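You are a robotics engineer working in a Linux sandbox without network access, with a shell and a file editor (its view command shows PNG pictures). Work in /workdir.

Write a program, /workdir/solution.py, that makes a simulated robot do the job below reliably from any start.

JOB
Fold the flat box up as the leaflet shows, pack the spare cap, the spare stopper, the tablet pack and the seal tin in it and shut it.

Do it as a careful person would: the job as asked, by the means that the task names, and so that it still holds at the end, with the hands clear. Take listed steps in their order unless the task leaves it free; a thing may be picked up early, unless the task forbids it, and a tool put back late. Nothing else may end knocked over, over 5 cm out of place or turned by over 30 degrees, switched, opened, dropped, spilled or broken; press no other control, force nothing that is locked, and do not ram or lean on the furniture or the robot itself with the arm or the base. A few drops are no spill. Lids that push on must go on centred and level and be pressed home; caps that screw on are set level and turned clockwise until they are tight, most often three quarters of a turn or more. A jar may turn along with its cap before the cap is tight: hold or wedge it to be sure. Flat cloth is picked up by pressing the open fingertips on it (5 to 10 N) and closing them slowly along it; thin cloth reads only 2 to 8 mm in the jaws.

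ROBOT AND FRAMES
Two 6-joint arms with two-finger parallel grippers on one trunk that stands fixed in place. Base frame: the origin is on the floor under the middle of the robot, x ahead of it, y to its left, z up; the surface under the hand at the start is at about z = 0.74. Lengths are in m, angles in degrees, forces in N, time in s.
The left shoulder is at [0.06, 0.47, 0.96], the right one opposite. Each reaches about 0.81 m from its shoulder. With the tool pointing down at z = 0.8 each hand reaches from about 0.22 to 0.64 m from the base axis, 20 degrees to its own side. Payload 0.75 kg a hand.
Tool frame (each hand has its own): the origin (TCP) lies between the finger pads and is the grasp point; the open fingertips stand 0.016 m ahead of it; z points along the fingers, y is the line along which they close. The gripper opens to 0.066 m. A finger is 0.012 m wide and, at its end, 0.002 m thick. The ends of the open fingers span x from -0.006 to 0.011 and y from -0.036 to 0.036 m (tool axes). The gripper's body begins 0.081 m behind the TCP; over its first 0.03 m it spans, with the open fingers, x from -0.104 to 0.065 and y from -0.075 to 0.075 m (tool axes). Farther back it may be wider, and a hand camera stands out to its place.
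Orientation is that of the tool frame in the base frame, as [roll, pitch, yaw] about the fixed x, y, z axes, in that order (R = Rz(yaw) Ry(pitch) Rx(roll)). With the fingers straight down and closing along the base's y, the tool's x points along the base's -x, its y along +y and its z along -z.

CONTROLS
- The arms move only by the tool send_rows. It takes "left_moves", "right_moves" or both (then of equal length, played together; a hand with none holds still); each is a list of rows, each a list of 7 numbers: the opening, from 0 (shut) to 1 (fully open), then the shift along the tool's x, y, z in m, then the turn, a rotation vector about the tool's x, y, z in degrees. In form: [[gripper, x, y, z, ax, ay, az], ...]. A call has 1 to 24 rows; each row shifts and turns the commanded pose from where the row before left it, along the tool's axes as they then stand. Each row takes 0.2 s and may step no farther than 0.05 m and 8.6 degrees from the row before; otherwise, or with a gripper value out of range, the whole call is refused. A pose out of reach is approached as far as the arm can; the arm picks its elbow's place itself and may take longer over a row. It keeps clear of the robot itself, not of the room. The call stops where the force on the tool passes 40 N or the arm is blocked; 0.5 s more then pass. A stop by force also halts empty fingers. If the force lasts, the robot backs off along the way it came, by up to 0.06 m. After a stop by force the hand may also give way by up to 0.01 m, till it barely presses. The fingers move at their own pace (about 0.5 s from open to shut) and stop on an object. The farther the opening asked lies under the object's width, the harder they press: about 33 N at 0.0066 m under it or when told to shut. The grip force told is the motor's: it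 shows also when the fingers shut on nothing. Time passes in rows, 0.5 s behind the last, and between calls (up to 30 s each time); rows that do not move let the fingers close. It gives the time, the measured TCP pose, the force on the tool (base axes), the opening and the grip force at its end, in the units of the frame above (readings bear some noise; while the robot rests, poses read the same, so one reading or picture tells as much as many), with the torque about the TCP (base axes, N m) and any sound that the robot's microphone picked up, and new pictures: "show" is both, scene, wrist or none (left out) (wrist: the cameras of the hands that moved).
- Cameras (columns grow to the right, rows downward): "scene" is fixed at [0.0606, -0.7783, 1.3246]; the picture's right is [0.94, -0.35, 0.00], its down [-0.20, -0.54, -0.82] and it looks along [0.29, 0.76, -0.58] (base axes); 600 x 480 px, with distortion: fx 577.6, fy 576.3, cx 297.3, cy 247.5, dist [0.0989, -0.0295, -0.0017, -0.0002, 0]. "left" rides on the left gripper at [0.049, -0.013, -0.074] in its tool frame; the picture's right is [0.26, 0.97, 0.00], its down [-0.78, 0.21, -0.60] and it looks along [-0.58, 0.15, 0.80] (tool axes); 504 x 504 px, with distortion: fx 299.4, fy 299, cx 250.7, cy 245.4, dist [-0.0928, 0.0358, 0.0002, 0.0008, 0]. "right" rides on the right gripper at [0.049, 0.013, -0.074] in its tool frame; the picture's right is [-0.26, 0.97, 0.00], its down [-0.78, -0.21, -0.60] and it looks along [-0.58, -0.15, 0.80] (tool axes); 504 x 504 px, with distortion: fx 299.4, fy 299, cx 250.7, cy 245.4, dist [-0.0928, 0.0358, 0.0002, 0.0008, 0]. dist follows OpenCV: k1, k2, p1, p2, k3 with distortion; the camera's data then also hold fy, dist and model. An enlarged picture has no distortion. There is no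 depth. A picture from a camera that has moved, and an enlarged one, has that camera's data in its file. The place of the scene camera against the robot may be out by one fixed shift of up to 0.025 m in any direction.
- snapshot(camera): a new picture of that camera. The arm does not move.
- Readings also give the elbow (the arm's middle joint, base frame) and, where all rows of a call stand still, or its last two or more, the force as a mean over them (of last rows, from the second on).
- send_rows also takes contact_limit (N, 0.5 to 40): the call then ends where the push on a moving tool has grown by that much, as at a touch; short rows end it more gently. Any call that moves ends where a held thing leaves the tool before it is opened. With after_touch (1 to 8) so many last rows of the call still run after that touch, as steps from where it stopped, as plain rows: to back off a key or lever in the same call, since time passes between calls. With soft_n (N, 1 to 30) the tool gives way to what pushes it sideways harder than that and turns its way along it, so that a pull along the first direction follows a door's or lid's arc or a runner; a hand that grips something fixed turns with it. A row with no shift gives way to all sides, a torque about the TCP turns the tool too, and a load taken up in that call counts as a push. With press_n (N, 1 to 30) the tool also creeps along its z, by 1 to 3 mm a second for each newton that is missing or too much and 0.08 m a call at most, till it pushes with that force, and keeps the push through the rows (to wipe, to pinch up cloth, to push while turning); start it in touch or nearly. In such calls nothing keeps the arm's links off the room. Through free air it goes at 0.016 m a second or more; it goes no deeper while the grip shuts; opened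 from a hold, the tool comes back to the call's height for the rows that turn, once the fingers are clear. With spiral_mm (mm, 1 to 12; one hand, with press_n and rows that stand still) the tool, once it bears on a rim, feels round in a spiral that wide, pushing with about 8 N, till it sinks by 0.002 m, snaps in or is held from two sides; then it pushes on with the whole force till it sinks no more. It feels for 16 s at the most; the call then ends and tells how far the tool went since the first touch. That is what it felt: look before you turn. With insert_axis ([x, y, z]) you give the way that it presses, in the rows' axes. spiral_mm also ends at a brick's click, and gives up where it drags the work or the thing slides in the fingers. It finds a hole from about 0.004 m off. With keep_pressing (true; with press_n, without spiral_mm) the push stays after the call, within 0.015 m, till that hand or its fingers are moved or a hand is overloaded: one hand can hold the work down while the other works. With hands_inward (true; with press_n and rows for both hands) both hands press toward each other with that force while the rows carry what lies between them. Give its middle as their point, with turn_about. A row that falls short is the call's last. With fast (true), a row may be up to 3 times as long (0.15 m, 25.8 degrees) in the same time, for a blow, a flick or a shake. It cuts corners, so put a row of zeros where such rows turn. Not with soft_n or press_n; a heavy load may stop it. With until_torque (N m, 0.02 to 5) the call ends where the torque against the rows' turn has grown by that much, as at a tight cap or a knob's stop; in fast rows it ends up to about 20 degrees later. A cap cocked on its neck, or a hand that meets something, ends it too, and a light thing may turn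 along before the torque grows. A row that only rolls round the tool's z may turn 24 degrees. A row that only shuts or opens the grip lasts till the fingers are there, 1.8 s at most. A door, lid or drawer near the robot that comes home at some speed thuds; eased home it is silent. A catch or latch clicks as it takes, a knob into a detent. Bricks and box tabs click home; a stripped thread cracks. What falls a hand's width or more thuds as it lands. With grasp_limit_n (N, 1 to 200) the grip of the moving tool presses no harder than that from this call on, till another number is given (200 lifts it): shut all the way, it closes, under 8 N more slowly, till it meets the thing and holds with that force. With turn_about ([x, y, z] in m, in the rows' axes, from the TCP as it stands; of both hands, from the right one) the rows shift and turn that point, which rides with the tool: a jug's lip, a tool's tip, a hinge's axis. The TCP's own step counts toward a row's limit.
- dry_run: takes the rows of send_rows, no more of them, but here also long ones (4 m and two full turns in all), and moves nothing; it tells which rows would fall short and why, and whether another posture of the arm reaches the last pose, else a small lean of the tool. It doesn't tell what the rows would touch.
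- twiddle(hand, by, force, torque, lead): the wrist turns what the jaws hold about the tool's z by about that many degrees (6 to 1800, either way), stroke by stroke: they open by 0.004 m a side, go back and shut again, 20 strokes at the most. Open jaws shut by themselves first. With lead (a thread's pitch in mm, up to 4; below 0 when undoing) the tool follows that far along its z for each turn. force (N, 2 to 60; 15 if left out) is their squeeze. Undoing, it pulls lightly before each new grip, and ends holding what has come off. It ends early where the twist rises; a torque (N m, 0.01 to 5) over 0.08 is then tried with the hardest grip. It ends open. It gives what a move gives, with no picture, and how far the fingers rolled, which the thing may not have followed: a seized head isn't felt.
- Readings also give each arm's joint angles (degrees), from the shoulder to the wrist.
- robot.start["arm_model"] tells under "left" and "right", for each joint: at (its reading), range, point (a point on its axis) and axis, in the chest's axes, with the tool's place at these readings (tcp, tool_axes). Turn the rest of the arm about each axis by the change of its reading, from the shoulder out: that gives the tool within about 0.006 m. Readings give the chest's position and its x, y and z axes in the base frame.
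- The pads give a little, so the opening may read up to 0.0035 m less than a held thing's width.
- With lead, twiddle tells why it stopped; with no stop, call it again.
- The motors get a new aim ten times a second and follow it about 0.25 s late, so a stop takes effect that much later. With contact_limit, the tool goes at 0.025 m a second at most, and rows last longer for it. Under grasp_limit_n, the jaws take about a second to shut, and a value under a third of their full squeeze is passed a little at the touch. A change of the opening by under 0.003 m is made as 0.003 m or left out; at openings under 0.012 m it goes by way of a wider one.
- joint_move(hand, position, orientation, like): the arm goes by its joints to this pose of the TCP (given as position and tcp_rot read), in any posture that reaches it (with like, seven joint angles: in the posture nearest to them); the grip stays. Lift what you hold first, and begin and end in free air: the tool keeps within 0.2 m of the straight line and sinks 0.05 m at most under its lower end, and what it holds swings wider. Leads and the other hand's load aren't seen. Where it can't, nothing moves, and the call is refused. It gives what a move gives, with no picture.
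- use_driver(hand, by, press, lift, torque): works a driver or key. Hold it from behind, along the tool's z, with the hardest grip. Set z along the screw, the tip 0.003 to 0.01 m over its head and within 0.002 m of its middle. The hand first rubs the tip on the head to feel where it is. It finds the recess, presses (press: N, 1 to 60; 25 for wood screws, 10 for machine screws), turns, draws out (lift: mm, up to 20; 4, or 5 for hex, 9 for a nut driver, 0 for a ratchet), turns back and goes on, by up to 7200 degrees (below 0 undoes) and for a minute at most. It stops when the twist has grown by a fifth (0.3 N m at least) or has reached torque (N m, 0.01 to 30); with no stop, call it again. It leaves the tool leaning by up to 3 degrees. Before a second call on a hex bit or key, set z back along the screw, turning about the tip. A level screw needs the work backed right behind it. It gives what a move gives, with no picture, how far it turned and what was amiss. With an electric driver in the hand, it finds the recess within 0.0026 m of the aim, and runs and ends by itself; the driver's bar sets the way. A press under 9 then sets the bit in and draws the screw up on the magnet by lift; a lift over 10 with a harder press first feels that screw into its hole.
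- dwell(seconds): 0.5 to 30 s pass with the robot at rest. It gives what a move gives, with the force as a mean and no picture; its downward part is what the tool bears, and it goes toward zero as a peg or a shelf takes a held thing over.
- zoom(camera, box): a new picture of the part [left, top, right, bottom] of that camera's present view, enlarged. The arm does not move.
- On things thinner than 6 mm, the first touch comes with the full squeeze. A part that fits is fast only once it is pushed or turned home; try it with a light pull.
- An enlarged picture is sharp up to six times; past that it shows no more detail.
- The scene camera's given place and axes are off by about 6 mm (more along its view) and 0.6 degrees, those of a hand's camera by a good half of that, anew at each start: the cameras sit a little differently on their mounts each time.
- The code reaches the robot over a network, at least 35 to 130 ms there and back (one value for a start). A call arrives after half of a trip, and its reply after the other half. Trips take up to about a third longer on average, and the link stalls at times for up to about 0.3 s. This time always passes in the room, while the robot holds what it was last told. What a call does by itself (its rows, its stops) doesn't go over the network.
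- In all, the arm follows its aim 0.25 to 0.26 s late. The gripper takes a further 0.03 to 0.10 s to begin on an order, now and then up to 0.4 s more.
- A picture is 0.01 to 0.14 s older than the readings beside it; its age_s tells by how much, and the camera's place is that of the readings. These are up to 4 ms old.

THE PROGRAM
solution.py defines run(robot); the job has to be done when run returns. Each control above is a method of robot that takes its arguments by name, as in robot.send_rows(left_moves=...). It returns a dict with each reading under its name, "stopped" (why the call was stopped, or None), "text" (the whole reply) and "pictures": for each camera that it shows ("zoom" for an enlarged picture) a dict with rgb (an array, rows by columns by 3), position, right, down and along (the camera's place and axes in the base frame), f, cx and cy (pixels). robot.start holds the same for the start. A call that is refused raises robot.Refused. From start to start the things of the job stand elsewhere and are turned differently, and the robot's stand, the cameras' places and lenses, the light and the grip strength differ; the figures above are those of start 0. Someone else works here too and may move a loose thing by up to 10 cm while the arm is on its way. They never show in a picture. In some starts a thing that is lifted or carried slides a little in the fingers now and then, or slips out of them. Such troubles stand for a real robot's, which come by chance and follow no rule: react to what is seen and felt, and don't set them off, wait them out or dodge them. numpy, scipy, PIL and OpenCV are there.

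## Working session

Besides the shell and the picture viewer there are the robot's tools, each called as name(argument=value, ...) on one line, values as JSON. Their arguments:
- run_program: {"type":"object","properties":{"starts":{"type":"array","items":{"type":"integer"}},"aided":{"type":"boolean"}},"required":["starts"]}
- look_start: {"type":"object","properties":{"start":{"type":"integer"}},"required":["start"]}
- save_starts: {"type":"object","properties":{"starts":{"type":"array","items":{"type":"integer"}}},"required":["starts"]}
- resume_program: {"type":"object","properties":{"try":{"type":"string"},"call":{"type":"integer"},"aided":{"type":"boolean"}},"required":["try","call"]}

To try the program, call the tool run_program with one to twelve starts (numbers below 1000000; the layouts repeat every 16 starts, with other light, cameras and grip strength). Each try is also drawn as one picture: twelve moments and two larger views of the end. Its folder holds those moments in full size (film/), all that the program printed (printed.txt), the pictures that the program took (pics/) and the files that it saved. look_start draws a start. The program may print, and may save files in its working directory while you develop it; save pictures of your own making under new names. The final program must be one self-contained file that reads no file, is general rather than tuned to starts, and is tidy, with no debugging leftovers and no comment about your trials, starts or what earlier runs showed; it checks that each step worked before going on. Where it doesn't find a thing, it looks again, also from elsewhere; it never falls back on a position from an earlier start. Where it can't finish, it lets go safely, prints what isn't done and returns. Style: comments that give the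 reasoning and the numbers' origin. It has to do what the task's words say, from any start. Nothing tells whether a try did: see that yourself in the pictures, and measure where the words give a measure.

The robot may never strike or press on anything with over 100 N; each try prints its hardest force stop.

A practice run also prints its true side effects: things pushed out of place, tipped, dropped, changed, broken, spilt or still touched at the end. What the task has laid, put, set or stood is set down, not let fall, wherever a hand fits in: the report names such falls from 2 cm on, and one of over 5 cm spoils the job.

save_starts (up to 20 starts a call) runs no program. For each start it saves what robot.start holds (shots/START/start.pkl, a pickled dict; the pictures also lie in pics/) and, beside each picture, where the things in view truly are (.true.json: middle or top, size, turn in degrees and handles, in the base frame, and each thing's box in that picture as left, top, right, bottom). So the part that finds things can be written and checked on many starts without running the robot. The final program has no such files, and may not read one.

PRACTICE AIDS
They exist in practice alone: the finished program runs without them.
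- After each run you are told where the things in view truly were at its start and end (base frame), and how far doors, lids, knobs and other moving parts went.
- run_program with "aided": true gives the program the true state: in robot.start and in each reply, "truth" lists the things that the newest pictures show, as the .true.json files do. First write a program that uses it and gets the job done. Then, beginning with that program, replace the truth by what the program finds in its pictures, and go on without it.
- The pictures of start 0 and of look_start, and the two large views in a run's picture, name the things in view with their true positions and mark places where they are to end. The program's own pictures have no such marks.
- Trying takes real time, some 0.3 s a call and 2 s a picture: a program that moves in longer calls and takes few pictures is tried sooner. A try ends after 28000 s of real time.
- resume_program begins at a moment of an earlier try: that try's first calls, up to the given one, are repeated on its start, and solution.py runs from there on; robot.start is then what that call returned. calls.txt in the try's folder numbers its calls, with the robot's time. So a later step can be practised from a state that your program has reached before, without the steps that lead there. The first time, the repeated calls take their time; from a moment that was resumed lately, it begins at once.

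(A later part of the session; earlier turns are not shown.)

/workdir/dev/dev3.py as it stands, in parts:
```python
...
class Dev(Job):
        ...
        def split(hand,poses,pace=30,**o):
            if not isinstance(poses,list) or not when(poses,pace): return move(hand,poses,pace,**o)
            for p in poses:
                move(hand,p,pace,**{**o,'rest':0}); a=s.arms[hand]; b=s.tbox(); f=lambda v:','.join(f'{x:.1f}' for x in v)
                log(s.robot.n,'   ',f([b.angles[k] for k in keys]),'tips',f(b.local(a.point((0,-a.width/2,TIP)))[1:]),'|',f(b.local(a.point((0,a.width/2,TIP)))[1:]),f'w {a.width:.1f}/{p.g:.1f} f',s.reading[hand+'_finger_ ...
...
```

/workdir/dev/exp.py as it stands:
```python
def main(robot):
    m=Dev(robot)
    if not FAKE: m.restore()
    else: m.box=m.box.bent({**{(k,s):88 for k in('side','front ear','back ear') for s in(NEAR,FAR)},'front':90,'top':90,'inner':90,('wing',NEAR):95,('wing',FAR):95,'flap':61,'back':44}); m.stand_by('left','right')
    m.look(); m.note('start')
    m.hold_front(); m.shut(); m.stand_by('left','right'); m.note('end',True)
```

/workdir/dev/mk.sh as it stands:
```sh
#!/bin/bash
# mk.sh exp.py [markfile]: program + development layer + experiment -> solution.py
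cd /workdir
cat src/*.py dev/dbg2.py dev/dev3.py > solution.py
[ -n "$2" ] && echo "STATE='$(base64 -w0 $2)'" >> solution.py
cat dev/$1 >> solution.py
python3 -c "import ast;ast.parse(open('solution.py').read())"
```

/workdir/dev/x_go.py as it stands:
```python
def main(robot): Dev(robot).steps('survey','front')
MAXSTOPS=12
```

```bash
cd /workdir; cat src/c_move.py; ls runs/105_start139; cat runs/105_start139/printed.txt | cut -c1-1500; cat solution.py | head -30
```

```text
# --------------------------------------------------------------------------------------------------
# Moving
# --------------------------------------------------------------------------------------------------
PLATFORM = (190.0, 835.0)       # x of the front edge, z of the top of the plate that the arms stand on


class Stopped(Trouble):
    """The robot ended a call early."""


class Mover:
    """Plans and plays paths for one or both hands."""

    def __init__(self, robot):
        self.robot = robot
        self.reading = robot.start
        self.arms = {h: Arm(h, robot.start) for h in HANDS}
        self.box, self.clicks, self.loaded = None, 0, False
        self.far_limit = lambda y: np.full(np.shape(y), 520.0)

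    def take(self, reading):
        self.reading = reading
        self.clicks += str(reading.get("heard")).count("click")
        for arm in self.arms.values():
            arm.read(reading)

    def wait(self, seconds):
        self.take(self.robot.dwell(seconds=seconds))

    def room(self, arm, q, g):
        """The gap that the arm leaves to the platform and to the leaflet, which leans back by at least 1 in 2."""
        p, r = arm.balls(q, g)
        platform = np.hypot(np.maximum(p[:, 0] - PLATFORM[0], 0), np.maximum(p[:, 2] - PLATFORM[1], 0))
        leaflet = 0.9 * (self.far_limit(p[:, 1]) + 0.5 * (p[:, 2] - TABLE) - p[:, 0])
        return (np.minimum(platform, leaflet) - r).min()

    def apart(self, arm, q, g):
        """The gap to the other arm."""
        second = self.arms[other(arm.name)]
        (p, r), (p2, r2) = arm.balls(q, g), second.balls(second.aim, second.goal.g)
        return (norm(p[:, None] - p2, axis=2) - r2 - r[:, None]).min()

    def clearance(self, arm, q, g):
        """The gap to everything: the things on the table (up to 30 mm high), the box, the room and the other arm."""
        p, r = arm.balls(q, g)
        gaps = np.minimum(p[:, 2] - TABLE - 30, self.box.distance(p) if self.box else np.inf)
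        return min((gaps - r).min(), self.room(arm, q, g), self.apart(arm, q, g))

    def straight(self, arm, poses, pace):
        """Joint angles along straight lines through the poses, at `pace` mm a row at the most."""
        path, last, q = [], arm.goal, arm.aim
        for pose in poses:
            last = Pose(last.tcp + last.R @ pose.at, last.R, last.g, pose.at, last.push)
            n = int(np.ceil(max(norm(pose.p - last.p) / pace, deg(norm(logm(last.R.T @ pose.R))) / min(7, pace),
                                norm(pose.push - last.push) / 4, abs(pose.g - last.g) / max(2 * pace, 8), 1)))
            for i in range(1, n + 1):
                step = last.toward(pose, i / n)
                q = arm.solve(step, q)
                if not within(q) and not within(q, -3):
                    raise Trouble(f"the {arm.name} arm does not reach {step.p.round()}")
                path.append((q, step))
            last = pose
        return path

    def route(self, arm, pose):
        """A way through free air, straight in the joints, with the shoulder raised on the way as far as it takes."""
        end = arm.solve(pose)
        if not within(end):
            raise Trouble(f"the {arm.name} arm does not reach {pose.p.round()}")
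        enough = min(20, self.clearance(arm, arm.aim, arm.goal.g) - 2, self.clearance(arm, end, pose.g) - 2)
        ways = []
        for raised in (0, 8, 16, 26, 38):
            lift = rad(raised) * vec(0, -1, 0.5, 0, 0, 0)
            stops, way = [arm.aim, arm.aim + lift, end + lift, end], []
            for a, b in zip(stops, stops[1:]):
                n = np.ceil(max(norm(chain(a)[0] - chain(b)[0]) / 35, deg(np.abs(b - a)).max() / 7))
                way += list(np.linspace(a, b, int(n) + 1)[1:])
            way = way or [end]
            openings = np.linspace(arm.goal.g, pose.g, len(way) + 1)[1:]
            gap = min(self.clearance(arm, q, g) for q, g in zip(way, openings))
            ways.append((gap, [(q, pose.but(g=g)) for q, g in zip(way, openings)]))
            if gap >= enough:
                break
        gap, way = max(ways, key=lambda w: w[0])
        if gap < min(enough, 0) - 5:
            raise Trouble(f"the {arm.name} arm finds no free way to {pose.p.round()}")
        return way

    def play(self, paths, rest=0, show=None, **options):
        """Sends the paths, stretched to one length, in as many calls as they need."""
        n = max(map(len, paths.values()))
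        rows, shares = {h: [] for h in paths}, []
        for i in range(1, n + rest + 1):
            steps = {}
            for h, path in paths.items():
                arm, k = self.arms[h], min(i, n) * len(path) // n
                steps[h] = arm.step(*(path[k - 1] if k else (arm.aim, arm.goal)))
            parts = int(max(max(norm(d) / 48, deg(norm(w)) / 8.4) for d, _, w in steps.values())) + 1
            shares += [(min(i, n) - 1) / n] * parts
            for h, (d, R, w) in steps.items():
                for k in range(parts):
                    shift = (R @ expm(w * k / parts)).T @ d / parts / 1000
                    rows[h].append([float(x) for x in (np.clip(self.arms[h].goal.g / SPAN, 0, 1), *shift, *deg(w / parts))])
        for i in range(0, len(shares), 24):
            last = {"show": show} if show and i + 24 >= len(shares) else {}
            self.take(self.robot.send_rows(**{h + "_moves": r[i:i + 24] for h, r in rows.items()}, **options, **last))
            why = self.reading["stopped"]
            if why:
                # Any stop takes the commands of both hands back to where they are.
                still = {h: [(arm.aim, arm.goal)] for h, arm in self.arms.items() if h not in paths}
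                for arm in self.arms.values():
                    arm.settle()
                lost = re.search(r"row (\d+).*left the tool", why)
                if self.loaded or not lost:
                    raise Stopped(why)
                # Card that only ceases to press on a finger is no loss: both hands go on.
                if still:
                    self.play(still)
                share = shares[min(i + int(lost[1]), len(shares)) - 1]
                return self.play({h: path[int(share * len(path)):] for h, path in paths.items()}, rest, show, **options)
        for h in paths:
            # Near a straight wrist the arm may roll its forearm over; the same pose then has other angles.
            arm = self.arms[h]
            arm.aim = unchain(*chain(arm.aim)[:2], arm.q)

    def go(self, pace=30, rest=0, free=False, **targets):
        """Straight lines through one or more poses for each hand named; other keywords go to send_rows."""
        options = {k: targets.pop(k) for k in list(targets) if k not in HANDS}
        self.play({h: self.straight(self.arms[h], t if isinstance(t, list) else [t], pace) for h, t in targets.items()},
                  rest, **options)
        if free:
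            for h in targets:
                self.arms[h].learn()

    def move(self, hand, poses, pace=30, **options):
        self.go(pace, **{hand: poses}, **options)

    def travel(self, hand, pose):
        """Goes through free air.  Where the robot keeps clear of itself it cuts a command short without a word."""
        arm = self.arms[hand]
        if self.apart(arm, arm.solve(pose), pose.g) < 0:
            raise Trouble(f"the {other(hand)} hand is in the way")
        for _ in range(3):
            self.play({hand: self.route(arm, pose)})
            if norm(arm.point() - pose.p) < 16:
                return arm.learn()
            self.note(("short", hand, arm.point() - pose.p))
            arm.settle()
        raise Trouble(f"the {hand} hand does not get to {pose.p.round()}")

    def hover(self, hand, pose):
        """Travels to a pose.  If the other hand only waits in the air nearby, it first makes room: more for work than
        for a look."""
        arm, needed = self.arms[hand], 40 if pose.tcp[2] > TABLE + 180 else 150
        if self.arms[other(hand)].goal.tcp[2] > TABLE + 170 and self.apart(arm, arm.solve(pose), pose.g) < needed:
            self.stand_by(other(hand))
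        self.travel(hand, pose)

    def grip(self, hand, g, limit=None):
        """Only the fingers move; a row without a step lasts till they are there.  Returns the opening."""
        arm = self.arms[hand]
        arm.goal = arm.goal.but(g=g)
        options = {"grasp_limit_n": limit} if limit else {}
        self.take(self.robot.send_rows(**{hand + "_moves": [[g / SPAN, 0, 0, 0, 0, 0, 0]] * 2}, **options))
        return arm.width

    def lift_clear(self, *hands, height=90):
        """Takes the push off and goes straight up."""
        goals = {h: self.arms[h].goal for h in hands}
        self.go(20, **{h: [p.slack(4 * UP), p.slack(max(TABLE + height - p.p[2], 5) * UP)] for h, p in goals.items()})

    def stand_by(self, *hands):
        for h in hands:
            side = self.arms[h].side
            pose = Pose(vec(310, 370 * side, TABLE + 170), rot_z(rad(-30 * side)) @ DOWN, self.arms[h].goal.g)
            if norm(self.arms[h].goal.tcp - pose.tcp) > 5:
                self.travel(h, pose)

    def viewpoint(self, hand, target, offset, heading):
        """The pose that puts the hand's camera at target + offset, with the picture's lower edge toward `heading`.

        The target shows 24 degrees off the tool's z, in the middle of the part that the open fingers leave free.
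        """
        R = tool(-offset, np.cross(UP, heading)) @ rot_y(rad(24))
        return Pose(target + offset, R, SPAN, at=self.arms[hand].mount[0])
calls.txt
film
film.png
printed.txt
solution.py
stopped: None
{'left_position': [0.4668, 0.0786, 0.7668], 'left_contact_force': [-7.6, 7.5, 1.1], 'left_mean force': [-3.16, 2.94, 0.34], 'left_width': 0.0265, 'left_finger_force': 1.5, 'right_position': [0.3325, -0.0118, 0.758], 'right_contact_force': [0.2, 0.2, 0.1], 'right_mean force': [0.31, 0.68, 0.06], 'right_width': 0.0148, 'right_finger_force': 0.0}
def run(robot):
    s = robot.start
    print("stopped:", s["stopped"])
    print({k: s[k] for k in s if k.endswith(("position", "force", "width")) and "chest" not in k})
```

resume_program(try="103_start139", call=331)

```text
start 139: the program ran to its end; ended at 772 s after 0 calls; force stops 1, the hardest at 40 N; side effects: sp box front is still touched; sp box inner is still touched; picture: runs/106_start139/film.png
truly, at the start (base frame, m): flat box middle [0.335, -0.06, 0.741], turned 144.0 degrees; spare cap middle [0.437, 0.304, 0.752], turned -21.0 degrees; flat box inside top [0.334, -0.061, 0.743], turned 144.0 degrees; spare stopper middle [0.473, 0.177, 0.753], turned 8.0 degrees; tablet pack middle [0.52, -0.399, 0.75], turned 26.0 degrees; seal tin middle [0.303, -0.39, 0.749], turned -85.0 degrees; flat box right front ear middle [0.301, 0.086, 0.741], turned to -0.0 degrees (shut 90.0, open 0.0); flat box wall top middle [0.406, 0.038, 0.741], turned to -0.0 degrees (shut 90.0, open 0.0); flat box inner wall middle [0.42, 0.057, 0.741], turned to 0.0 degrees (shut 90.0, open 0.0); flat box front wall middle [0.391, 0.018, 0.741], turned to -0.0 degrees (shut 90.0, open 0.0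); flat box right side middle [0.243, 0.007, 0.741], turned to 0.0 degrees (shut 90.0, open 0.0); flat box left back ear middle [0.37, -0.203, 0.741], turned to 0.0 degrees (shut 90.0, open 0.0); flat box left lid wing middle [0.307, -0.273, 0.741], turned to 0.0 degrees (shut 90.0, open 0.0); flat box back wall middle [0.278, -0.137, 0.741], turned to -0.0 degrees (shut 90.0, open 0.0); flat box left side middle [0.426, -0.127, 0.741], turned to 0.0 degrees (shut 90.0, open 0.0); flat box left front ear middle [0.484, -0.047, 0.741], turned to -0.0 degrees (shut 90.0, open 0.0)
truly, at the end (base frame, m): flat box middle [0.427, 0.012, 0.741], turned -180.0 degrees; spare cap middle [0.437, 0.43, 0.752], turned 8.0 degrees; flat box inside top [0.427, 0.01, 0.743], turned -180.0 degrees; spare stopper middle [0.539, 0.428, 0.753], turned 37.0 degrees; tablet pack middle [0.521, -0.44, 0.75], turned 0.0 degrees; seal tin middle [0.305, -0.438, 0.749], turned -85.0 degrees; flat box right side middle [0.335, 0.012, 0.763], turned to 88.0 degrees (shut 90.0, open 0.0); flat box left front ear middle [0.492, 0.083, 0.764], turned to 89.6 degrees (shut 90.0, open 0.0); flat box inner wall middle [0.427, 0.077, 0.766], turned to 99.1 degrees (shut 90.0, open 0.0); flat box front wall middle [0.427, 0.086, 0.763], turned to 89.0 degrees (shut 90.0, open 0.0); flat box wall top middle [0.427, 0.083, 0.786], turned to 72.6 degrees (shut 90.0, open 0.0); flat box right back ear middle [0.359, -0.06, 0.764], turned to 88.6 degrees (shut 90.0, open 0.0); flat box left side middle [0.519, 0.012, 0.763], turned to 88.0 degrees (shut 90.0, open 0.0); flat box right front ear middle [0.362, 0.082, 0.764], turned to 89.6 degrees (shut 90.0, open 0.0); flat box back wall middle [0.427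, -0.084, 0.742], turned to 0.0 degrees (shut 90.0, open 0.0); flat box left back ear middle [0.495, -0.061, 0.764], turned to 85.8 degrees (shut 90.0, open 0.0)
truly, parts that move: flat box right front ear turns from 90 (shut) to 0 (open) degrees: -0 at the start, -0.2 to 152.6 on the way, 89.6 at the end; flat box wall top turns from 90 (shut) to 0 (open) degrees: -0 at the start, -0 to 77.9 on the way, 72.6 at the end; flat box inner wall turns from 90 (shut) to 0 (open) degrees: 0 at the start, -0.1 to 99.1 on the way, 99.1 at the end; flat box front wall turns from 90 (shut) to 0 (open) degrees: -0 at the start, -0.1 to 90.6 on the way, 89 at the end; flat box right side turns from 90 (shut) to 0 (open) degrees: 0 at the start, 0 to 133.9 on the way, 88 at the end; flat box left back ear turns from 90 (shut) to 0 (open) degrees: 0 at the start, -1.5 to 148.8 on the way, 85.8 at the end; flat box left lid wing turns from 90 (shut) to 0 (open) degrees: 0 at the start, 0 to 0 on the way, 0 at the end; flat box back wall turns from 90 (shut) to 0 (open) degrees: -0 at the start, -0 to 0.2 on the way, 0 at the end
stopped: stopped in row 3 (right hand): the force on the tool passed its limit at 40 N (the readings are from after the stop); the commanded pose is now the measured one
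{'left_position': [0.4685, 0.0794, 0.7679], 'left_contact_force': [-1.2, 2.4, 3.0], 'left_width': 0.014, 'left_finger_force': 8.7, 'right_position': [0.3307, -0.0121, 0.7573], 'right_contact_force': [-2.8, -5.1, 4.5], 'right_width': 0.0167, 'right_finger_force': 0.0}
```

```bash
cd /workdir; cat dev/trace.py; python3 dev/trace.py 104_start139 318 340 b 2>&1 | cut -c1-260; ls runs/104_start139; cat dev/go.sh dev/ex.sh
```

```text
"""trace.py run first last hand [mark]: per call state"""
from data import *
rec=load(sys.argv[1]); looks=pickle.load(open(glob.glob(f'/workdir/runs/{sys.argv[1]}/looks.pkl')[0],'rb')); err=looks[0]['errors']
calls=[l.split() for l in open(glob.glob(f'/workdir/runs/{sys.argv[1]}/calls.txt')[0])]
base=looks[0]['n']-looks[0]['call']; b=None
l=looks[0]; old={}
for i,r in enumerate(rec):
    b=true_box(r,b); n=base+i
    if int(sys.argv[2])<=n<=int(sys.argv[3]):
        s=''
        for h in (HANDS if sys.argv[4]=='b' else [x for x in HANDS if x[0]==sys.argv[4]]):
            a=Arm.__new__(Arm); a.name=h; a.side=1 if h=='left' else -1; a.shoulder=vec(60,470*a.side,0)+1000*np.array(rec[0]['chest position']); a.errors=err[h]; a.read(r)
            T0=true_box(rec[l['call']]); L=Box(*l['true']); B=Box(L.centre+rot_z(rad(L.yaw-T0.yaw))@(b.centre-T0.centre),b.yaw+L.yaw-T0.yaw)
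            s+=f" {h[0]} {B.local(a.point((0,0,TIP)))} q {deg(a.q).round()} F {B.frame()[0].T@a.force} w {a.width:.0f}"
        print(n,f"{r['clock']:.0f}s",len(r['kw'].get('left_moves',r['kw'].get('right_moves',[]))),s,' '.join(f'{short(k)}={v:.0f}' for k,v in b.angles.items() if abs(v-old.get(k,0))>1),b.centre[:2]); old=dict(b.angles)
Traceback (most recent call last):
  File "/workdir/dev/trace.py", line 8, in <module>
    b=true_box(r,b); n=base+i
      ^^^^^^^^
NameError: name 'true_box' is not defined
calls.txt
film
film.png
log.txt
looks.pkl
mark_clear_table.pkl
mark_ears.pkl
mark_front.pkl
mark_sides.pkl
mark_survey.pkl
marks.pkl
pics
printed.txt
rec.pkl
solution.py
#!/bin/bash
# go.sh first last [run mark]
cd /workdir; echo "def main(robot): Dev(robot).steps('$1','$2')" > dev/x_go.py; [ -n "$EXTRA" ] && echo "$EXTRA" >> dev/x_go.py
if [ -n "$3" ]; then dev/mk.sh x_go.py runs/$3/mark_$4.pkl; grep "MARK $4" runs/$3/log.txt; else dev/mk.sh x_go.py; fi
#!/bin/bash
# ex.sh run mark-or-call  < body of main(j): experiment from any note of a run
cd /workdir; m=runs/$1/mark_$2.pkl
[ -f $m ] || { m=/tmp/mark.pkl; python3 -c "import pickle;open('$m','wb').write(pickle.load(open('runs/$1/marks.pkl','rb'))[$2])"; }
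{ echo "MAXSTOPS=${MAXSTOPS:-0}"; echo "def main(robot):"; echo "    j=self=Dev(robot); j.restore(base64.b64decode(STATE))"; sed 's/^/    /'; } > dev/x_go.py
dev/mk.sh x_go.py $m; python3 -c "import pickle;print('resume $1 call',pickle.load(open('$m','rb'))[0])"
```

```bash
cd /workdir; cat dev/data.py; ls dev; cat dev/dev.py 2>/dev/null | head -120; cat dev/mk.sh; grep -n "" runs/104_start139/log.txt | sed -n '1,200p' | cut -c1-250 | tail -50
```

```text
import sys,pickle,glob,cv2,numpy as np,os
sys.path.insert(0,'/workdir')
import solution as S
from solution import *
def load(run):
    """records of a run, with rgb loaded lazily"""
    d=glob.glob(f'/workdir/runs/{run}')[0]; rec=pickle.load(open(d+'/rec.pkl','rb')); files={}
    for f in sorted(glob.glob(d+'/pics/*.png')): files.setdefault(f.split('_')[-1][:-4],[]).append(f)
    for r in rec:
        r['pictures']=r['pics']
        for c,p in r['pics'].items(): p['file']=files[c].pop(0) if files.get(c) else None
    return rec
def shot(r,c): p=r['pics'][c]; return {**p,'rgb':cv2.imread(p['file'])[...,::-1]}
def overlay(pic,rgb,box,scale=1):
    im=cv2.resize(np.ascontiguousarray(rgb[...,::-1]),None,fx=scale,fy=scale,interpolation=cv2.INTER_CUBIC); P,A,_,B=box.contours(pic.eye)
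    for u,b in zip((pic.pixels(P)+.5)*scale-.5,B):
        if abs(u).max()<3000: cv2.circle(im,(int(u[0]*16),int(u[1]*16)),12,(0,255,0) if b else (0,0,255),-1,cv2.LINE_AA,4)
    return im
def sheet(ims,cols,h,out='/tmp/m.png'):
    ims=[cv2.resize(im,(int(im.shape[1]*h/im.shape[0]),h),interpolation=cv2.INTER_AREA) for im in ims]
    rows=[np.hstack(ims[i:i+cols]) for i in range(0,len(ims),cols)]; W=max(r.shape[1] for r in rows)
    cv2.imwrite(out,np.vstack([np.pad(r,((0,0),(0,W-r.shape[1]),(0,0))) for r in rows]))
b.sh
bias.pkl
blank_rect.png
box.py
cal.pkl
cal_0.pkl
cal_1.pkl
cal_10.pkl
cal_11.pkl
cal_13.pkl
cal_3.pkl
cal_7.pkl
cal_9.pkl
check.py
core.py
core_v1.py
data.py
dbg.py
dbg2.py
dev3.py
errfit.py
errfit2.py
errfit3.py
ex.sh
exp.py
exphead.py
f.sh
fake.py
fake2.py
final.sh
flat.py
fold.py
fold_v1.py
geo0.py
go.sh
ident.py
ident2.py
ident3.py
inside.py
kin.py
l.sh
lib0.py
log.txt
mk.sh
mont.py
overview.py
pics.py
plan_view.py
planv.py
plot.py
poses.pkl
rect.py
s.sh
seq.py
stiff.py
sub.py
t1.py
t2.py
t_bias.py
t_bias2.py
t_bias3.py
t_cal.py
t_cast.py
t_col.py
t_find.py
t_gap.py
t_item.py
t_keys.py
t_leaf.py
t_look.py
t_map.py
t_miss.py
t_over.py
t_pack.py
t_pinch.py
t_sil.py
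t_stop.py
t_table.py
t_tip.py
trace.py
x_a.py
x_cal.py
x_go.py
#!/bin/bash
# mk.sh exp.py [markfile]: program + development layer + experiment -> solution.py
cd /workdir
cat src/*.py dev/dbg2.py dev/dev3.py > solution.py
[ -n "$2" ] && echo "STATE='$(base64 -w0 $2)'" >> solution.py
cat dev/$1 >> solution.py
python3 -c "import ast;ast.parse(open('solution.py').read())"
21:148 slid |  | d -9,4 -8 | l 1,104,4 e 12,11,-0 F 10,-3,10 w30 r 60,-221,5 e 4,-4,0 F -6,-3,9 w30
22:154 LOOK [351.9  66.8] -7.4 
23:161 ('squeezed', np.float64(-2.6), 0, array([ 2.6, -0.5]), 11.3) |  | d -1,1 -0 | l 80,30,2 e 1,0,-1 F 4,-5,27 w58
24:163 ('peak', 18.7) | sideF=31 | d -1,1 -0 | l 75,30,3 e -1,0,-0 F 10,-4,29 w56
25:169 LOOK [345.9  68.2] -6.3 sideF=11
26:176 edge | sideF=11 | d -0,-1 -0 | l 132,29,4 e -2,-1,-2 F 18,-7,-4 w66 r 4,-29,6 e 4,1,0 F -3,6,19 w29
27:178 held | sideF=134 | d -0,-1 -0 | l 69,29,28 e -2,-1,0 F 9,-5,-1 w66 r 4,-29,6 e 4,1,0 F -3,-1,24 w29
28:186 LOOK [346.   67.8] -6.2 sideF=77
29:186 ('arrange', -14, 25, array([425.,  20.]), 0) | sideF=78 | d -1,1 -0 | 
30:196 slid |  | d 0,3 -3 | l 3,19,4 e 19,14,-1 F 7,0,10 w30 r 3,-221,4 e 4,-4,-0 F -1,0,11 w30
31:202 LOOK [425.2  23.2] -2.6 
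32:209 ('squeezed', np.float64(-2.6), 0, array([ 2.8, -0.1]), 13.3) |  | d -2,-0 0 | l -82,32,3 e -2,2,-0 F -5,6,25 w60
33:211 ('peak', 16.7) | sideN=29 | d -2,-0 0 | l -76,32,3 e -0,2,-0 F -16,10,30 w57
34:217 LOOK [424.9  22.6] -2.4 sideN=11
35:225 edge | sideN=10 | d -1,-0 -0 | l -133,32,4 e 1,2,-1 F -12,8,5 w66 r -0,-29,6 e -0,1,0 F 10,6,20 w29
36:227 held | sideN=134 | d -1,-1 -0 | l -70,28,28 e 1,-2,0 F -7,3,5 w66 r 0,-29,6 e 0,1,0 F 4,1,24 w29
37:236 LOOK [424.   21.2] -2.6 sideN=77
38:MARK sides 236
39:== ears
40:243 begun | sideN=81 frontEN=37 | d -0,0 -0 | l -74,106,22 e 3,0,0 F -7,5,2 w44 r -0,-30,6 e -0,-0,0 F 3,2,18 w31
41:245 held | sideN=73 frontEN=153 | d -0,0 -0 | l -74,37,24 e -6,-4,-0 F -5,6,2 w36 r -1,-30,6 e -1,-0,0 F 1,1,18 w31
42:252 LOOK [423.9  21.1] -2.5 frontEN=88
43:259 begun | frontEN=88 sideF=81 frontEF=43 | d -0,0 -0 | l 71,102,18 e -5,-4,-4 F 11,-5,-5 w44 r 0,-30,7 e 0,0,1 F -0,0,17 w29
44:261 held | sideF=69 frontEF=146 | d -0,0 -0 | l 72,41,25 e 4,-1,1 F -1,1,0 w36 r 0,-30,7 e 0,0,0 F -0,-1,16 w29
45:268 LOOK [423.7  20.8] -2.5 frontEF=84
46:275 begun | sideN=80 backEN=36 frontEF=84 | d 0,-1 -0 | l -0,6,5 e -0,1,-1 F -1,1,16 w12 r -76,-106,24 e 2,1,1 F -6,-8,2 w45
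47:277 held | sideN=72 backEN=157 | d 0,0 -0 | l -0,6,5 e -0,1,-1 F -0,-0,17 w12 r -79,-38,25 e -8,4,-1 F -4,-7,2 w36
48:284 LOOK [424.1  20.9] -2.6 backEN=91
49:291 begun | backEN=91 sideF=81 backEF=37 | d -0,-1 0 | l -1,5,5 e -1,0,-1 F 0,-1,17 w14 r 76,-102,21 e -3,4,-3 F 10,7,-6 w47
50:293 held | sideF=72 backEF=153 | d -0,-1 0 | l -1,5,5 e -1,0,-1 F 0,-1,18 w14 r 77,-40,27 e 6,1,1 F -6,-5,3 w36
51:300 LOOK [424.   21.1] -2.6 backEF=88
52:MARK ears 300
53:== front
54:306 ('squeezed', np.float64(-2.7), 0, array([ 2.3, -0.1]), 11.2) | backEF=88 | d -1,1 0 | l -1,125,2 e -1,2,-0 F -5,4,23 w44
55:308 ('peak', 10.3) | top=9 inner=23 | d 1,-3 0 | l 0,117,3 e 0,-4,-0 F -10,16,30 w43
56:314 LOOK [425.5  18.1] -2.1 front=2 top=0 inner=6(8)
57:319 clamped | top=0 inner=8 sideN=92 | d -7,-2 -0 | r -98,-15,5 e -11,-3,0 F -10,-13,26 w2
58:322 under |  | d -7,-1 1 | l 40,161,2 e 2,3,-1 F -7,3,4 w36 r -97,-14,5 e -10,-2,-0 F -7,-8,24 w2
59:325 rolled | front=90 top=68 inner=28 frontEN=90 sideF=86 frontEF=109 | d -5,-1 -0 | l 39,35,46 e 1,-0,1 F -4,5,10 w36 r -96,-14,5 e -9,-2,0 F -5,-5,21 w2
60:329 LOOK [421.4  16.9] -2.2 front=49 top=37 inner=9(13) sideN=72(92)
61:332 hooked | inner=66 frontEF=93 | d 0,1 -0 | l 39,46,26 e 1,7,-4 F -10,6,7 w45 r -91,-11,5 e -8,-1,0 F -1,4,21 w2
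62:333 (89, 92, 45) | front=87 top=76 inner=71 frontEF=89 | d 0,1 -0 | l 39,52,21 e 1,8,-1 F -10,8,5 w38 r -91,-11,5 e -8,-1,0 F -2,1,18 w2
63:334 (90, 92, 60) | top=78 inner=75 | d 0,2 1 | l 39,54,17 e 1,4,1 F -1,0,6 w30 r -91,-11,5 e -8,-1,0 F -3,2,19 w2
64:335 pinched | top=77 inner=88 | d 0,3 2 | l 38,71,14 e 0,2,-3 F 8,-6,2 w18 r -91,-11,5 e -8,-1,0 F -4,-3,21 w2
65:342 ('pressed', 0) | front=91 inner=104 sideN=88 sideF=88 | d -3,-2 1 | l 36,70,14 e -2,1,-3 F 1,-1,0 w9 r -61,67,48 e -1,-1,-1 F 6,11,23 w0
66:   SOUND 343 heard click, click
67:344 ('opened', 2) | top=87 inner=92 | d -3,-2 1 | l 36,70,14 e -2,1,-3 F 3,-3,0 w18 r -61,66,47 e -1,-2,-2 F 4,10,23 w0
68:351 LOOK [416.6  10.8] -1.4 front=90 top=88 inner=94(90)
69:356 LOOK [416.2   9.2] -1.4 
70:MARK front 356
```

```bash
cd /workdir; cat > dev/stops.py <<'E'
"""stops.py run...: signature of a final run: durations between pictures, to spot a let_go"""
import sys,glob,os
for run in sys.argv[1:]:
    d=glob.glob(f'/workdir/runs/{run}')[0]
    calls=[l.split() for l in open(d+'/calls.txt') if l[0].isdigit()]
    t=[float(c[1]) for c in calls]; n=[int(c[0]) for c in calls]
    pics=sorted(os.listdir(d+'/pics'))
    print(run,len(calls),pics[:3],len(pics))
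    dw=[n[i] for i,c in enumerate(calls) if c[3]=='dwell']
    print(' dwells',dw, 'gaps',[b-a for a,b in zip(dw,dw[1:])])
E
python3 dev/stops.py 103_start137 103_start138 103_start140 103_start141 102_start135 103_start143 103_start145 '080_start101' '081_start107' '082_start117'; head -3 runs/103_start143/calls.txt; cat runs/103_start143/printed.txt | head
```

```text
103_start137 611 ['000_left.json', '000_left.png', '000_right.json'] 222
 dwells [159, 208, 226, 242, 258, 274, 305, 324, 372, 415, 448, 478, 494, 604, 607] gaps [49, 18, 16, 16, 16, 31, 19, 48, 43, 33, 30, 16, 110, 3]
103_start138 709 ['000_left.json', '000_left.png', '000_right.json'] 252
 dwells [176, 249, 295, 325, 342, 356, 401, 420, 472, 519, 552, 581, 596, 702, 705] gaps [73, 46, 30, 17, 14, 45, 19, 52, 47, 33, 29, 15, 106, 3]
103_start140 586 ['000_left.json', '000_left.png', '000_right.json'] 212
 dwells [162, 211, 229, 245, 261, 275, 306, 329, 377, 409, 441, 457, 473, 579, 582] gaps [49, 18, 16, 16, 14, 31, 23, 48, 32, 32, 16, 16, 106, 3]
103_start141 605 ['000_left.json', '000_left.png', '000_right.json'] 220
 dwells [147, 208, 240, 256, 272, 288, 320, 339, 374, 416, 447, 476, 492, 598, 601] gaps [61, 32, 16, 16, 16, 32, 19, 35, 42, 31, 29, 16, 106, 3]
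102_start135 614 ['000_left.json', '000_left.png', '000_right.json'] 218
 dwells [147, 212, 230, 246, 262, 276, 321, 340, 390, 437, 468, 484, 499, 607, 610] gaps [65, 18, 16, 16, 14, 45, 19, 50, 47, 31, 16, 15, 108, 3]
103_start143 688 ['000_left.json', '000_left.png', '000_right.json'] 240
 dwells [172, 221, 239, 255, 271, 285, 330, 355, 380, 399, 450, 497, 530, 559, 575, 681, 684] gaps [49, 18, 16, 16, 14, 45, 25, 25, 19, 51, 47, 33, 29, 16, 106, 3]
103_start145 612 ['000_left.json', '000_left.png', '000_right.json'] 220
 dwells [128, 177, 195, 211, 227, 243, 288, 307, 356, 403, 435, 466, 482, 605, 608] gaps [49, 18, 16, 16, 16, 45, 19, 49, 47, 32, 31, 16, 123, 3]
080_start101 635 ['000_left.json', '000_left.png', '000_right.json'] 228
 dwells [178, 227, 245, 261, 277, 291, 322, 341, 389, 438, 469, 499, 515, 628, 631] gaps [49, 18, 16, 16, 14, 31, 19, 48, 49, 31, 30, 16, 113, 3]
081_start107 612 ['000_left.json', '000_left.png', '000_right.json'] 220
 dwells [172, 221, 239, 255, 271, 286, 333, 352, 403, 435, 466, 482, 499, 605, 608] gaps [49, 18, 16, 16, 15, 47, 19, 51, 32, 31, 16, 17, 106, 3]
082_start117 614 ['000_left.json', '000_left.png', '000_right.json'] 220
 dwells [162, 211, 229, 245, 261, 275, 307, 326, 375, 425, 456, 485, 501, 607, 610] gaps [49, 18, 16, 16, 14, 32, 19, 49, 50, 31, 29, 16, 106, 3]
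1 2.4 s send_rows
2 3.9 s send_rows
3 5.1 s send_rows
The box is folded, packed and shut.
```

```bash
cd /workdir; cat src/f_shut.py; cat dev/dbg2.py dev/dev3.py | head -170; cat dev/final.sh
```

```text
# --------------------------------------------------------------------------------------------------
# Packing and shutting.  The lid has no catch: it stays shut by the friction of its flap, which
# springs against the front wall.  So the flap is left short of square and is pushed in by a finger.
# --------------------------------------------------------------------------------------------------
class Packer(Folder):
    firmer = 0.0

    def way_in(self, box, item, behind):
        """Where the fingertips pass on their way to a thing's place; from behind, they have to get over the raised lid."""
        u, v = item.spot
        return ([box.at(u, -270, 185), box.at(u, -140, 185)] if behind else []) + [box.at(u, v, 70)]

    def pack(self, item):
        hand, there = self.pick(item, self.box.at(*item.spot, CARD), self.box.yaw + item.closing)
        here = self.arms[hand].goal.p
        way = self.way_in(self.box, item, self.box.local(here)[1] < -90)
        self.carry(hand, [here * LEVEL + (TABLE + 62) * UP] + way, there)
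        self.set_down(hand, item, there, item.width + 8)

    def on_front(self, box, g):
        """The left fingers either side of the front wall, leaning out of the lid's way."""
        return Pose(box.at(-43, 70.8, 33), tool(-box.way(-1, 0, 1), box.way(0, 1)), g)

    def on_lid(self, box, back, lid, reach=122):
        """The open right hand's front fingertip on the lid, `reach` from its crease."""
        box = box.bent({"back": back, "lid": lid})
        # Near the crease the hand leans less, which lifts the rear finger over it.
        lean = np.interp(back + lid, (60, 152), (50, 34)) - 0.25 * max(100 - reach, 0)
        # While the lid leans back, its end bears on the finger's outer face, which slopes by 22.6 degrees.
        face = box.way(0, -np.sin(rad(lean - 22.6)), np.cos(rad(lean - 22.6)))
        on_face = 90 - back - lid >= lean - 22.6
        tip = box.at(0, -255, 0, "lid") - (138 - reach) * face if on_face else box.at(0, -117 - reach, 0, "lid")
        return Pose(tip, tool(-box.way(0, -np.tan(rad(lean)), 1), box.way(0, 1)), SPAN, (0, SPAN / 2 + 2, TIP))

    def on_corner(self, box, lid, press=3.5, push=0, behind=0):
        """The right hand's front fingertip on the lid, its rear one behind the back wall.

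        The front one slides toward the crease as the lid goes down; its friction then keeps the box from sliding away.
        """
        front = box.bent({"back": 90, "lid": lid}).at(0, behind - 117 - np.interp(lid, (46, 70), (52, 50)), 0, "lid")
        span = front - box.at(0, np.interp(lid, (46, 66), (-81, -76.5)) - behind, 32)
        g = norm(span) - 1
        return Pose(front, tool(np.cross(span, box.way(1, 0)), span), g, (0, g / 2 + 1, TIP),
                    box.way(0, push, -press - self.firmer))

    def bear_down(self):
        """The right arm's friction may hold it some millimetres high; it then presses harder from here on, by 0.6 N a mm."""
        arm = self.arms["right"]
        while (high := arm.point()[2] - arm.goal.p[2]) > 2.5 and self.firmer < 6:
            more = min(0.6 * high, 3)
            self.firmer += more
            self.move("right", arm.goal.but(push=arm.goal.push - more * UP), 3, rest=2)
            self.note(("firmer", self.firmer))

    def on_flap(self, box, place, lean=67, press=0, push=0):
        """The left hand's upper fingertip at a place; the lower one stands 14.2 mm behind it.

        When that one meets the front wall, the flap is bent just far enough to pass inside, however the soft arms yield.
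        """
        R, g = tool(-box.way(0, np.tan(rad(lean)), 1), box.way(0, 1)), 14.2 / np.cos(rad(lean)) - 2
        return Pose(place, R, g, (0, -g / 2 - 2, TIP), box.way(0, -push, -press))

    def last_keys(self, box):
        """The box cannot be slid once the lid is up, so all that follows has to be within reach from one place."""
        right = [self.on_lid(box, 44, 2), self.on_lid(box, 91, 44), self.on_corner(box, 46), self.on_corner(box, 92)]
        left = [self.on_front(box, 30), self.on_flap(box, box.at(0, 105, 115)), self.on_flap(box, box.at(0, 62, 51), 62)]
        keys = [("right", p) for p in right] + [("left", p) for p in left]
        for item in self.items:
            hand, R = HANDS[int(item.place[1] < 0)], rot_z(rad(box.yaw + item.closing + 90)) @ DOWN
            leaning = [self.either(hand, Pose(box.at(*item.spot, 70), R @ rot_y(rad(a)), item.width)) for a in (-15, 15)]
            keys.append((hand, max(leaning, key=lambda p: self.margin(hand, p))))
        return keys + self.back_keys(box)

    def lower_lid(self):
        """While the left hand holds the tray, the right one tips the lid over till the wings enter."""
        back, lid = self.box.angles["back"], self.box.angles["lid"]
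        on_lid, hold = lambda *a: self.on_lid(self.box, *a), self.on_front(self.box, 30)
        self.hover("left", hold.but(80 * UP))
        self.move("left", hold, 12, free=True)
        self.grip("left", 0, 25)
        self.move("left", hold.but(g=0, push=-8 * UP, lead=False), 5)
        self.note("holding")
        self.hover("right", on_lid(back, lid).but(self.box.way(0, -70, 40)))
        self.move("right", on_lid(back, lid).but(self.box.way(0, -15)), 15, free=True)
        self.move("right", [on_lid(a, np.clip(lid, 10, 44)) for a in np.linspace(back, 90, 7)], 15)
        self.note("up")
        self.move("right", [on_lid(91, a) for a in np.linspace(np.clip(lid, 10, 44), 44, 4)], 12)
        self.note("44")
        self.move("right", [on_lid(90, 44, 90), on_lid(90, 45, 50).but(push=-2.5 * UP)] + [
            self.on_corner(self.box, 45, 3, behind=b) for b in (9, 0)], 8)
        self.note("46")
        self.move("left", hold.but(g=0), 50)
        self.grip("left", 18)
        self.move("left", [hold.but(self.box.way(*w), g=18) for w in ((0, 2, 21), (0, 60, 26), (0, 130, 60))], 15)
        self.note("left off")
        self.move("right", [self.on_corner(self.box, a) for a in (53, 60, 67)], 3, rest=2)
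        self.note("67")
        self.bear_down()
        self.box = self.box.bent({"back": 90, "lid": 67, "flap": 60})
        self.look(0, 60, ["lid"], ["left"])

    def tuck_flap(self):
        """The left hand pushes the flap in and takes it down behind the front wall, while the right one backs the box up."""
        box = self.box
        left, right = lambda *a: self.on_flap(box, *a), lambda *a: self.on_corner(box, *a)
        touch, out = box.at(0, -254.9 - 22, 0, "flap"), box.way(0, 0, -1, "flap")
        self.hover("left", left(touch + 45 * out))
        self.move("left", left(touch + 6 * out), 10, free=True)
        self.note("near")
        self.move("left", left(touch - out), 3)
        self.note("touch")
        self.go(3, left=left(box.at(0, 66, 72), 67, 1.5, 4), right=right(69, 2.5, 4))
        self.note("half")
        self.go(3, rest=1, left=left(box.at(0, 62, 67), 67, 2, 9.5), right=right(71, 2, 9.5))
        self.note("clamped")
        self.go(3, left=left(box.at(0, 62, 51), 62, 2.5, 9.5), right=right(79, 3, 9.5))
        self.note("down")
        self.bear_down()
        self.go(3, left=[left(box.at(0, 64, 51), 62, 1, 4), left(box.at(0, 76, 54), 62)], right=[right(80, 4, 4), right(81, 5)])
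        self.note("in")
        self.move("left", left(box.at(0, 110, 90), 62))

    def shut_lid(self):
        """Presses just hard enough to bring the lid flush; one that then still stands ajar is pressed harder."""
        ajar, self.firmer = self.box.angles["back"] + self.box.angles["lid"] > 160, 0.0
        if ajar:
            self.hover("right", self.on_corner(self.box, 80, 0).but(50 * UP))
        else:
            self.lower_lid()
            self.tuck_flap()
        self.move("right", [self.on_corner(self.box, 82, 5), self.on_corner(self.box, 90, 15 if ajar else 9)], 3)
        self.wait(HOLD)
        self.note("pressed")
        # The hand leaves backward: a lid that springs open again then does not catch on it.
        off = self.on_corner(self.box, 90).slack()
        self.move("right", off.but(self.box.way(0, -4, 6)), 4)
        self.move("right", [off.but(self.box.way(0, -v, z)) for v, z in ((45, 25), (140, 60))], 12)
        self.wait(8)

    def check_lid(self):
        # Till it is seen to be shut, the hands keep clear of where the lid would spring to.
        self.box = self.box.bent({"back": 51, "lid": 44, "flap": 55})
        self.look(0, -30, ["back", "lid", "flap"], or_else=[{"back": 88, "lid": 92, "flap": 85}])

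# ---- development only
import pickle
_LOG = []
def log(*a):
    if not _LOG: _LOG.append(open('log.txt', 'w'))
    print(*a, file=_LOG[0], flush=True)
np.set_printoptions(precision=1, suppress=True, linewidth=170)
def truth(r): return {t['name'].replace('flat box ', ''): t for t in r.get('truth', [])}
def angles(r):
    T = truth(r)
    return ' '.join(f"{''.join(w[0] for w in n.split())}={t['now']:.0f}" for n, t in sorted(T.items()) if 'now' in t and abs(t['now']) >= .5) + (f"  box {T['flat box']['centre']} {T['flat box']['yaw']} tilt {T['flat box']['tilt']}" if 'flat box' in T else '')
MAXSTOPS = 99
class Quit(BaseException): pass
class Spy:
    def __init__(s, robot): s._r = robot; s.start = robot.start; s.Refused = robot.Refused; s.n = 0; s.rec = []; s.keep('start', {}, robot.start)
    def keep(s, name, kw, r):
        d = {k: v for k, v in r.items() if k not in ('pictures', 'text')}; d['call'] = name; d['n'] = s.n; d['kw'] = kw
        d['pics'] = {c: {k: v for k, v in p.items() if k != 'rgb'} for c, p in r.get('pictures', {}).items()}; s.rec.append(d)
    def __getattr__(s, name):
        def f(**kw):
            r = getattr(s._r, name)(**kw); s.n += 1; s.keep(name, kw, r)
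            if r.get('stopped'):
                log('   STOP', s.n, r['stopped'][:110]); s.stops = s.__dict__.get('stops', 0) + 1
                if s.stops > MAXSTOPS: raise Quit()
            for k in r:
                if 'sound' in k or 'heard' in k: log('   SOUND', s.n, k, r[k])
            return r
        return f
    def save(s): pickle.dump(s.rec, open('rec.pkl', 'wb'))
TN={'front wall':'front','wall top':'top','inner wall':'inner','back wall':'back','lid':'lid','lid flap':'flap'}
for _s,_n in((FAR,'left'),(NEAR,'right')):
    TN.update({_n+' side':('side',_s),_n+' front ear':('front ear',_s),_n+' back ear':('back ear',_s),_n+' lid wing':('wing',_s)})
def true_box(r,old=None):
    T=truth(r); b=T.get('flat box')
    ang=dict(old.angles) if old else {}
    ang.update({TN[n]:t['now'] for n,t in T.items() if n in TN})
    return Box(vec(*b['centre'])*1000,b['yaw']%360-180,ang) if b else old.bent(ang)
STATE=None
def run(robot):
    robot=Spy(robot)
    try: main(robot)
    except Quit: pass
    except Exception:
        import traceback; log(''.join(l for l in traceback.format_exc().splitlines(1) if '^^' not in l and '~~' not in l)[-420:])
    finally: robot.save(); pickle.dump(Dev.marks,open('marks.pkl','wb'))
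import sys,base64,time
FAKE=False; AID=False
def short(k): return k if isinstance(k,str) else k[0].replace(' ear','E')+'NxF'[k[1]+1]
class Dev(Job):
    off=None; shown={}; looks=[]; marks={}
    def __init__(s,robot):
        if STATE: robot.start={**robot.start,'pictures':{h:dict(position=[0,0,0],right=[1,0,0],down=[0,1,0],along=[0,0,1]) for h in HANDS}}
        super().__init__(robot)
    def tbox(s):
        "true box in the calibrated frame"
        s.tb=b=true_box(s.robot.rec[-1],getattr(s,'tb',None))
        if s.off is None: return b
        return Box(s.off[0]+rot_z(rad(s.off[2]))@(b.centre-s.off[1]),b.yaw+s.off[2],b.angles)
    def take(s,r):
        super().take(r)
        if 'truth' in r: s.tbox()
    def note(s,t):
        if isinstance(t,Calibration):
            if 'truth' in s.robot.start: T=true_box(s.robot.start); s.off=(s.box.centre,T.centre,s.box.yaw-T.yaw)
            E=t.misfit(t.state,t.sightings)
            return log(s.robot.n,'cal',len(E),'chi',max(norm(x[4]@e) for x,e in zip(t.sightings,E)).round(1),'blank',s.box.centre[:2],round(s.box.yaw,1),'front',s.table.front,'back',s.far_limit([-300,-150,0,150,300]),[(i.name[-3:],i.place[:2].round().tolist()) for i in s.items])
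        if t[0]=='LOOK': return 0 if FAKE else s.looked(*t[1:])
        if FAKE: return log('   ',t) if t[0] in('arrange','trouble') else 0
        if 'truth' not in s.robot.start: return log(s.robot.n,t)
        if s.table: s.mark(s.robot.n,True)
        b=s.tbox(); a=b.angles; new={k:v for k,v in a.items() if abs(v-s.shown.get(k,0))>=1.5}; s.shown={**s.shown,**new}
        f=lambda v:','.join(f'{x:.0f}' for x in v); W=s.box.frame()[0].T; d=s.box.local(b.centre)
        log(s.robot.n,t,'|',' '.join(f"{short(k)}={v:.0f}" for k,v in new.items()),f'| d {f(d[:2])} {b.yaw-s.box.yaw:.0f}',*(['tilt',t] if (t:=truth(s.robot.rec[-1]).get('flat box',{}).get('tilt')) else []),'|',
            ' '.join(f"{h[0]} {f(s.box.local(k.point()))} e {f(W@(k.point()-k.goal.p))} F {f(W@k.force)} w{k.width:.0f}" for h,k in s.arms.items() if k.point()[2]<TABLE+150))
    def looked(s,box,doubts,guesses,reach):
        T=s.tbox() if 'truth' in s.robot.start else None
        pk=lambda b:b and (b.centre,b.yaw,b.angles)
        s.looks.append(dict(n=s.robot.n,call=len(s.robot.rec)-1,guess=pk(guesses[0]),guesses=[pk(g) for g in guesses],reach=reach,true=pk(T),box=pk(box),doubts=list(doubts),errors={h:a.errors for h,a in s.arms.items()},mount={h:(a.mount,a.shoulder) for h,a in s.arms.items()})); pickle.dump(s.looks,open('looks.pkl','wb'))
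        if box is None: return log(s.robot.n,'LOOK failed')
        old,s.box=s.box,box; s.mark(s.robot.n,True); s.box=old
        log(s.robot.n,'LOOK',box.centre[:2],round(box.yaw,1),' '.join(f'{short(k)}={box.angles[k]:.0f}'+(f'({T.angles[k]:.0f})' if T and abs(T.angles[k]-box.angles[k])>2 else '') for k in HINGES if k in doubts or T and abs(T.angles[k]-box.angles[k])>5),
            *(['POSE OFF',(box.centre-T.centre)[:2],round(box.yaw-T.yaw,1)] if T and (norm(box.centre-T.centre)>3 or abs(box.yaw-T.yaw)>1.5) else []))
    def mark(s,name,quiet=False):
        if FAKE: return
        st=dict(arms={h:{**vars(a),'goal':vars(a.goal)} for h,a in s.arms.items()},box=(s.box.centre,s.box.yaw,s.box.angles),off=s.off,
                table={**vars(s.table),'free':np.packbits(s.table.free)},items=[(i.place,i.yaw) for i in s.items],tb=(s.tb.centre,s.tb.yaw,s.tb.angles) if hasattr(s,'tb') else None)
        if quiet: s.marks[name]=pickle.dumps((s.robot.n,st)); return
        pickle.dump((s.robot.n,st),open(f'mark_{name}.pkl','wb')); log('MARK',name,s.robot.n)
    def restore(s,blob):
        s.robot.n,st=pickle.loads(blob)
        for h,a in st['arms'].items(): vars(s.arms[h]).update(a); s.arms[h].goal=Pose(**a['goal'])
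        s.box=Box(*st['box']); s.off=st['off']; s.table=Table.__new__(Table); vars(s.table).update(st['table']); s.table.free=np.unpackbits(s.table.free).reshape(GRID.shape[:2]); s.far_limit=s.table.far_limit
        if st['tb']: s.tb=Box(*st['tb'])
        for i,(p,y) in zip(s.items,st['items']): i.place,i.yaw=p,y
    def steps(s,first='survey',last=None):
        if STATE: s.restore(base64.b64decode(STATE))
        L=[f.__name__ for f,_ in STEPS]
        for name in L[L.index(first):L.index(last or L[-1])+1]:
            log('==',name); getattr(s,name)(); s.mark(name)
    def fine(s,t,keys=FRONT):
        a=s.tbox().angles; s.note((t,)+tuple(round(a[k],1) for k in keys))
    def stepwise(s,keys=FRONT,when=lambda poses,pace:True):
        "from now on each pose of a move is a call of its own, and is logged"
        move=s.move
        def split(hand,poses,pace=30,**o):
            if not isinstance(poses,list) or not when(poses,pace): return move(hand,poses,pace,**o)
            for p in poses:
                move(hand,p,pace,**{**o,'rest':0}); a=s.arms[hand]; b=s.tbox(); f=lambda v:','.join(f'{x:.1f}' for x in v)
                log(s.robot.n,'   ',f([b.angles[k] for k in keys]),'tips',f(b.local(a.point((0,-a.width/2,TIP)))[1:]),'|',f(b.local(a.point((0,a.width/2,TIP)))[1:]),f'w {a.width:.1f}/{p.g:.1f} f',s.reading[hand+'_finger_force'],'F',f(b.frame()[0].T@a.force),'box',f(s.box.local(b.centre)[:2]),'tilt',truth(s.robot.rec[-1]).get('flat box',{}).get('tilt'))
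        s.move=split
#!/bin/bash
cd /workdir; cat src/*.py | grep -v '^ *self\.note(.*)$' > solution.py
python3 - <<'P'
import ast,re,collections
s=open('/workdir/solution.py').read(); t=ast.parse(s); assert 'note(' not in s
words=collections.Counter(re.findall(r'[A-Za-z_]\w*',s))
for n in ast.walk(t):
    names=[n.name] if isinstance(n,(ast.FunctionDef,ast.ClassDef)) else [a.asname or a.name for a in n.names] if isinstance(n,(ast.Import,ast.ImportFrom)) else [n.id] if isinstance(n,ast.Name) and isinstance(n.ctx,ast.Store) else [n.attr] if isinstance(n,ast.Attribute) and isinstance(n.ctx,ast.Store) else []
    for x in names:
        if words[x]<2 and x not in('run','_'): print('unused',x,n.lineno)
    if isinstance(n,ast.FunctionDef):
        loads={m.id for m in ast.walk(n) if isinstance(m,ast.Name) and isinstance(m.ctx,ast.Load)}
        for x in {m.id for m in ast.walk(n) if isinstance(m,ast.Name) and isinstance(m.ctx,ast.Store)}|{a.arg for a in n.args.args}:
            if x not in loads and x not in('_','self'): print('unused local',x,'in',n.name)
print(len(s.splitlines()),'lines; over 130:',[i+1 for i,l in enumerate(s.splitlines()) if len(l)>130])
P
```

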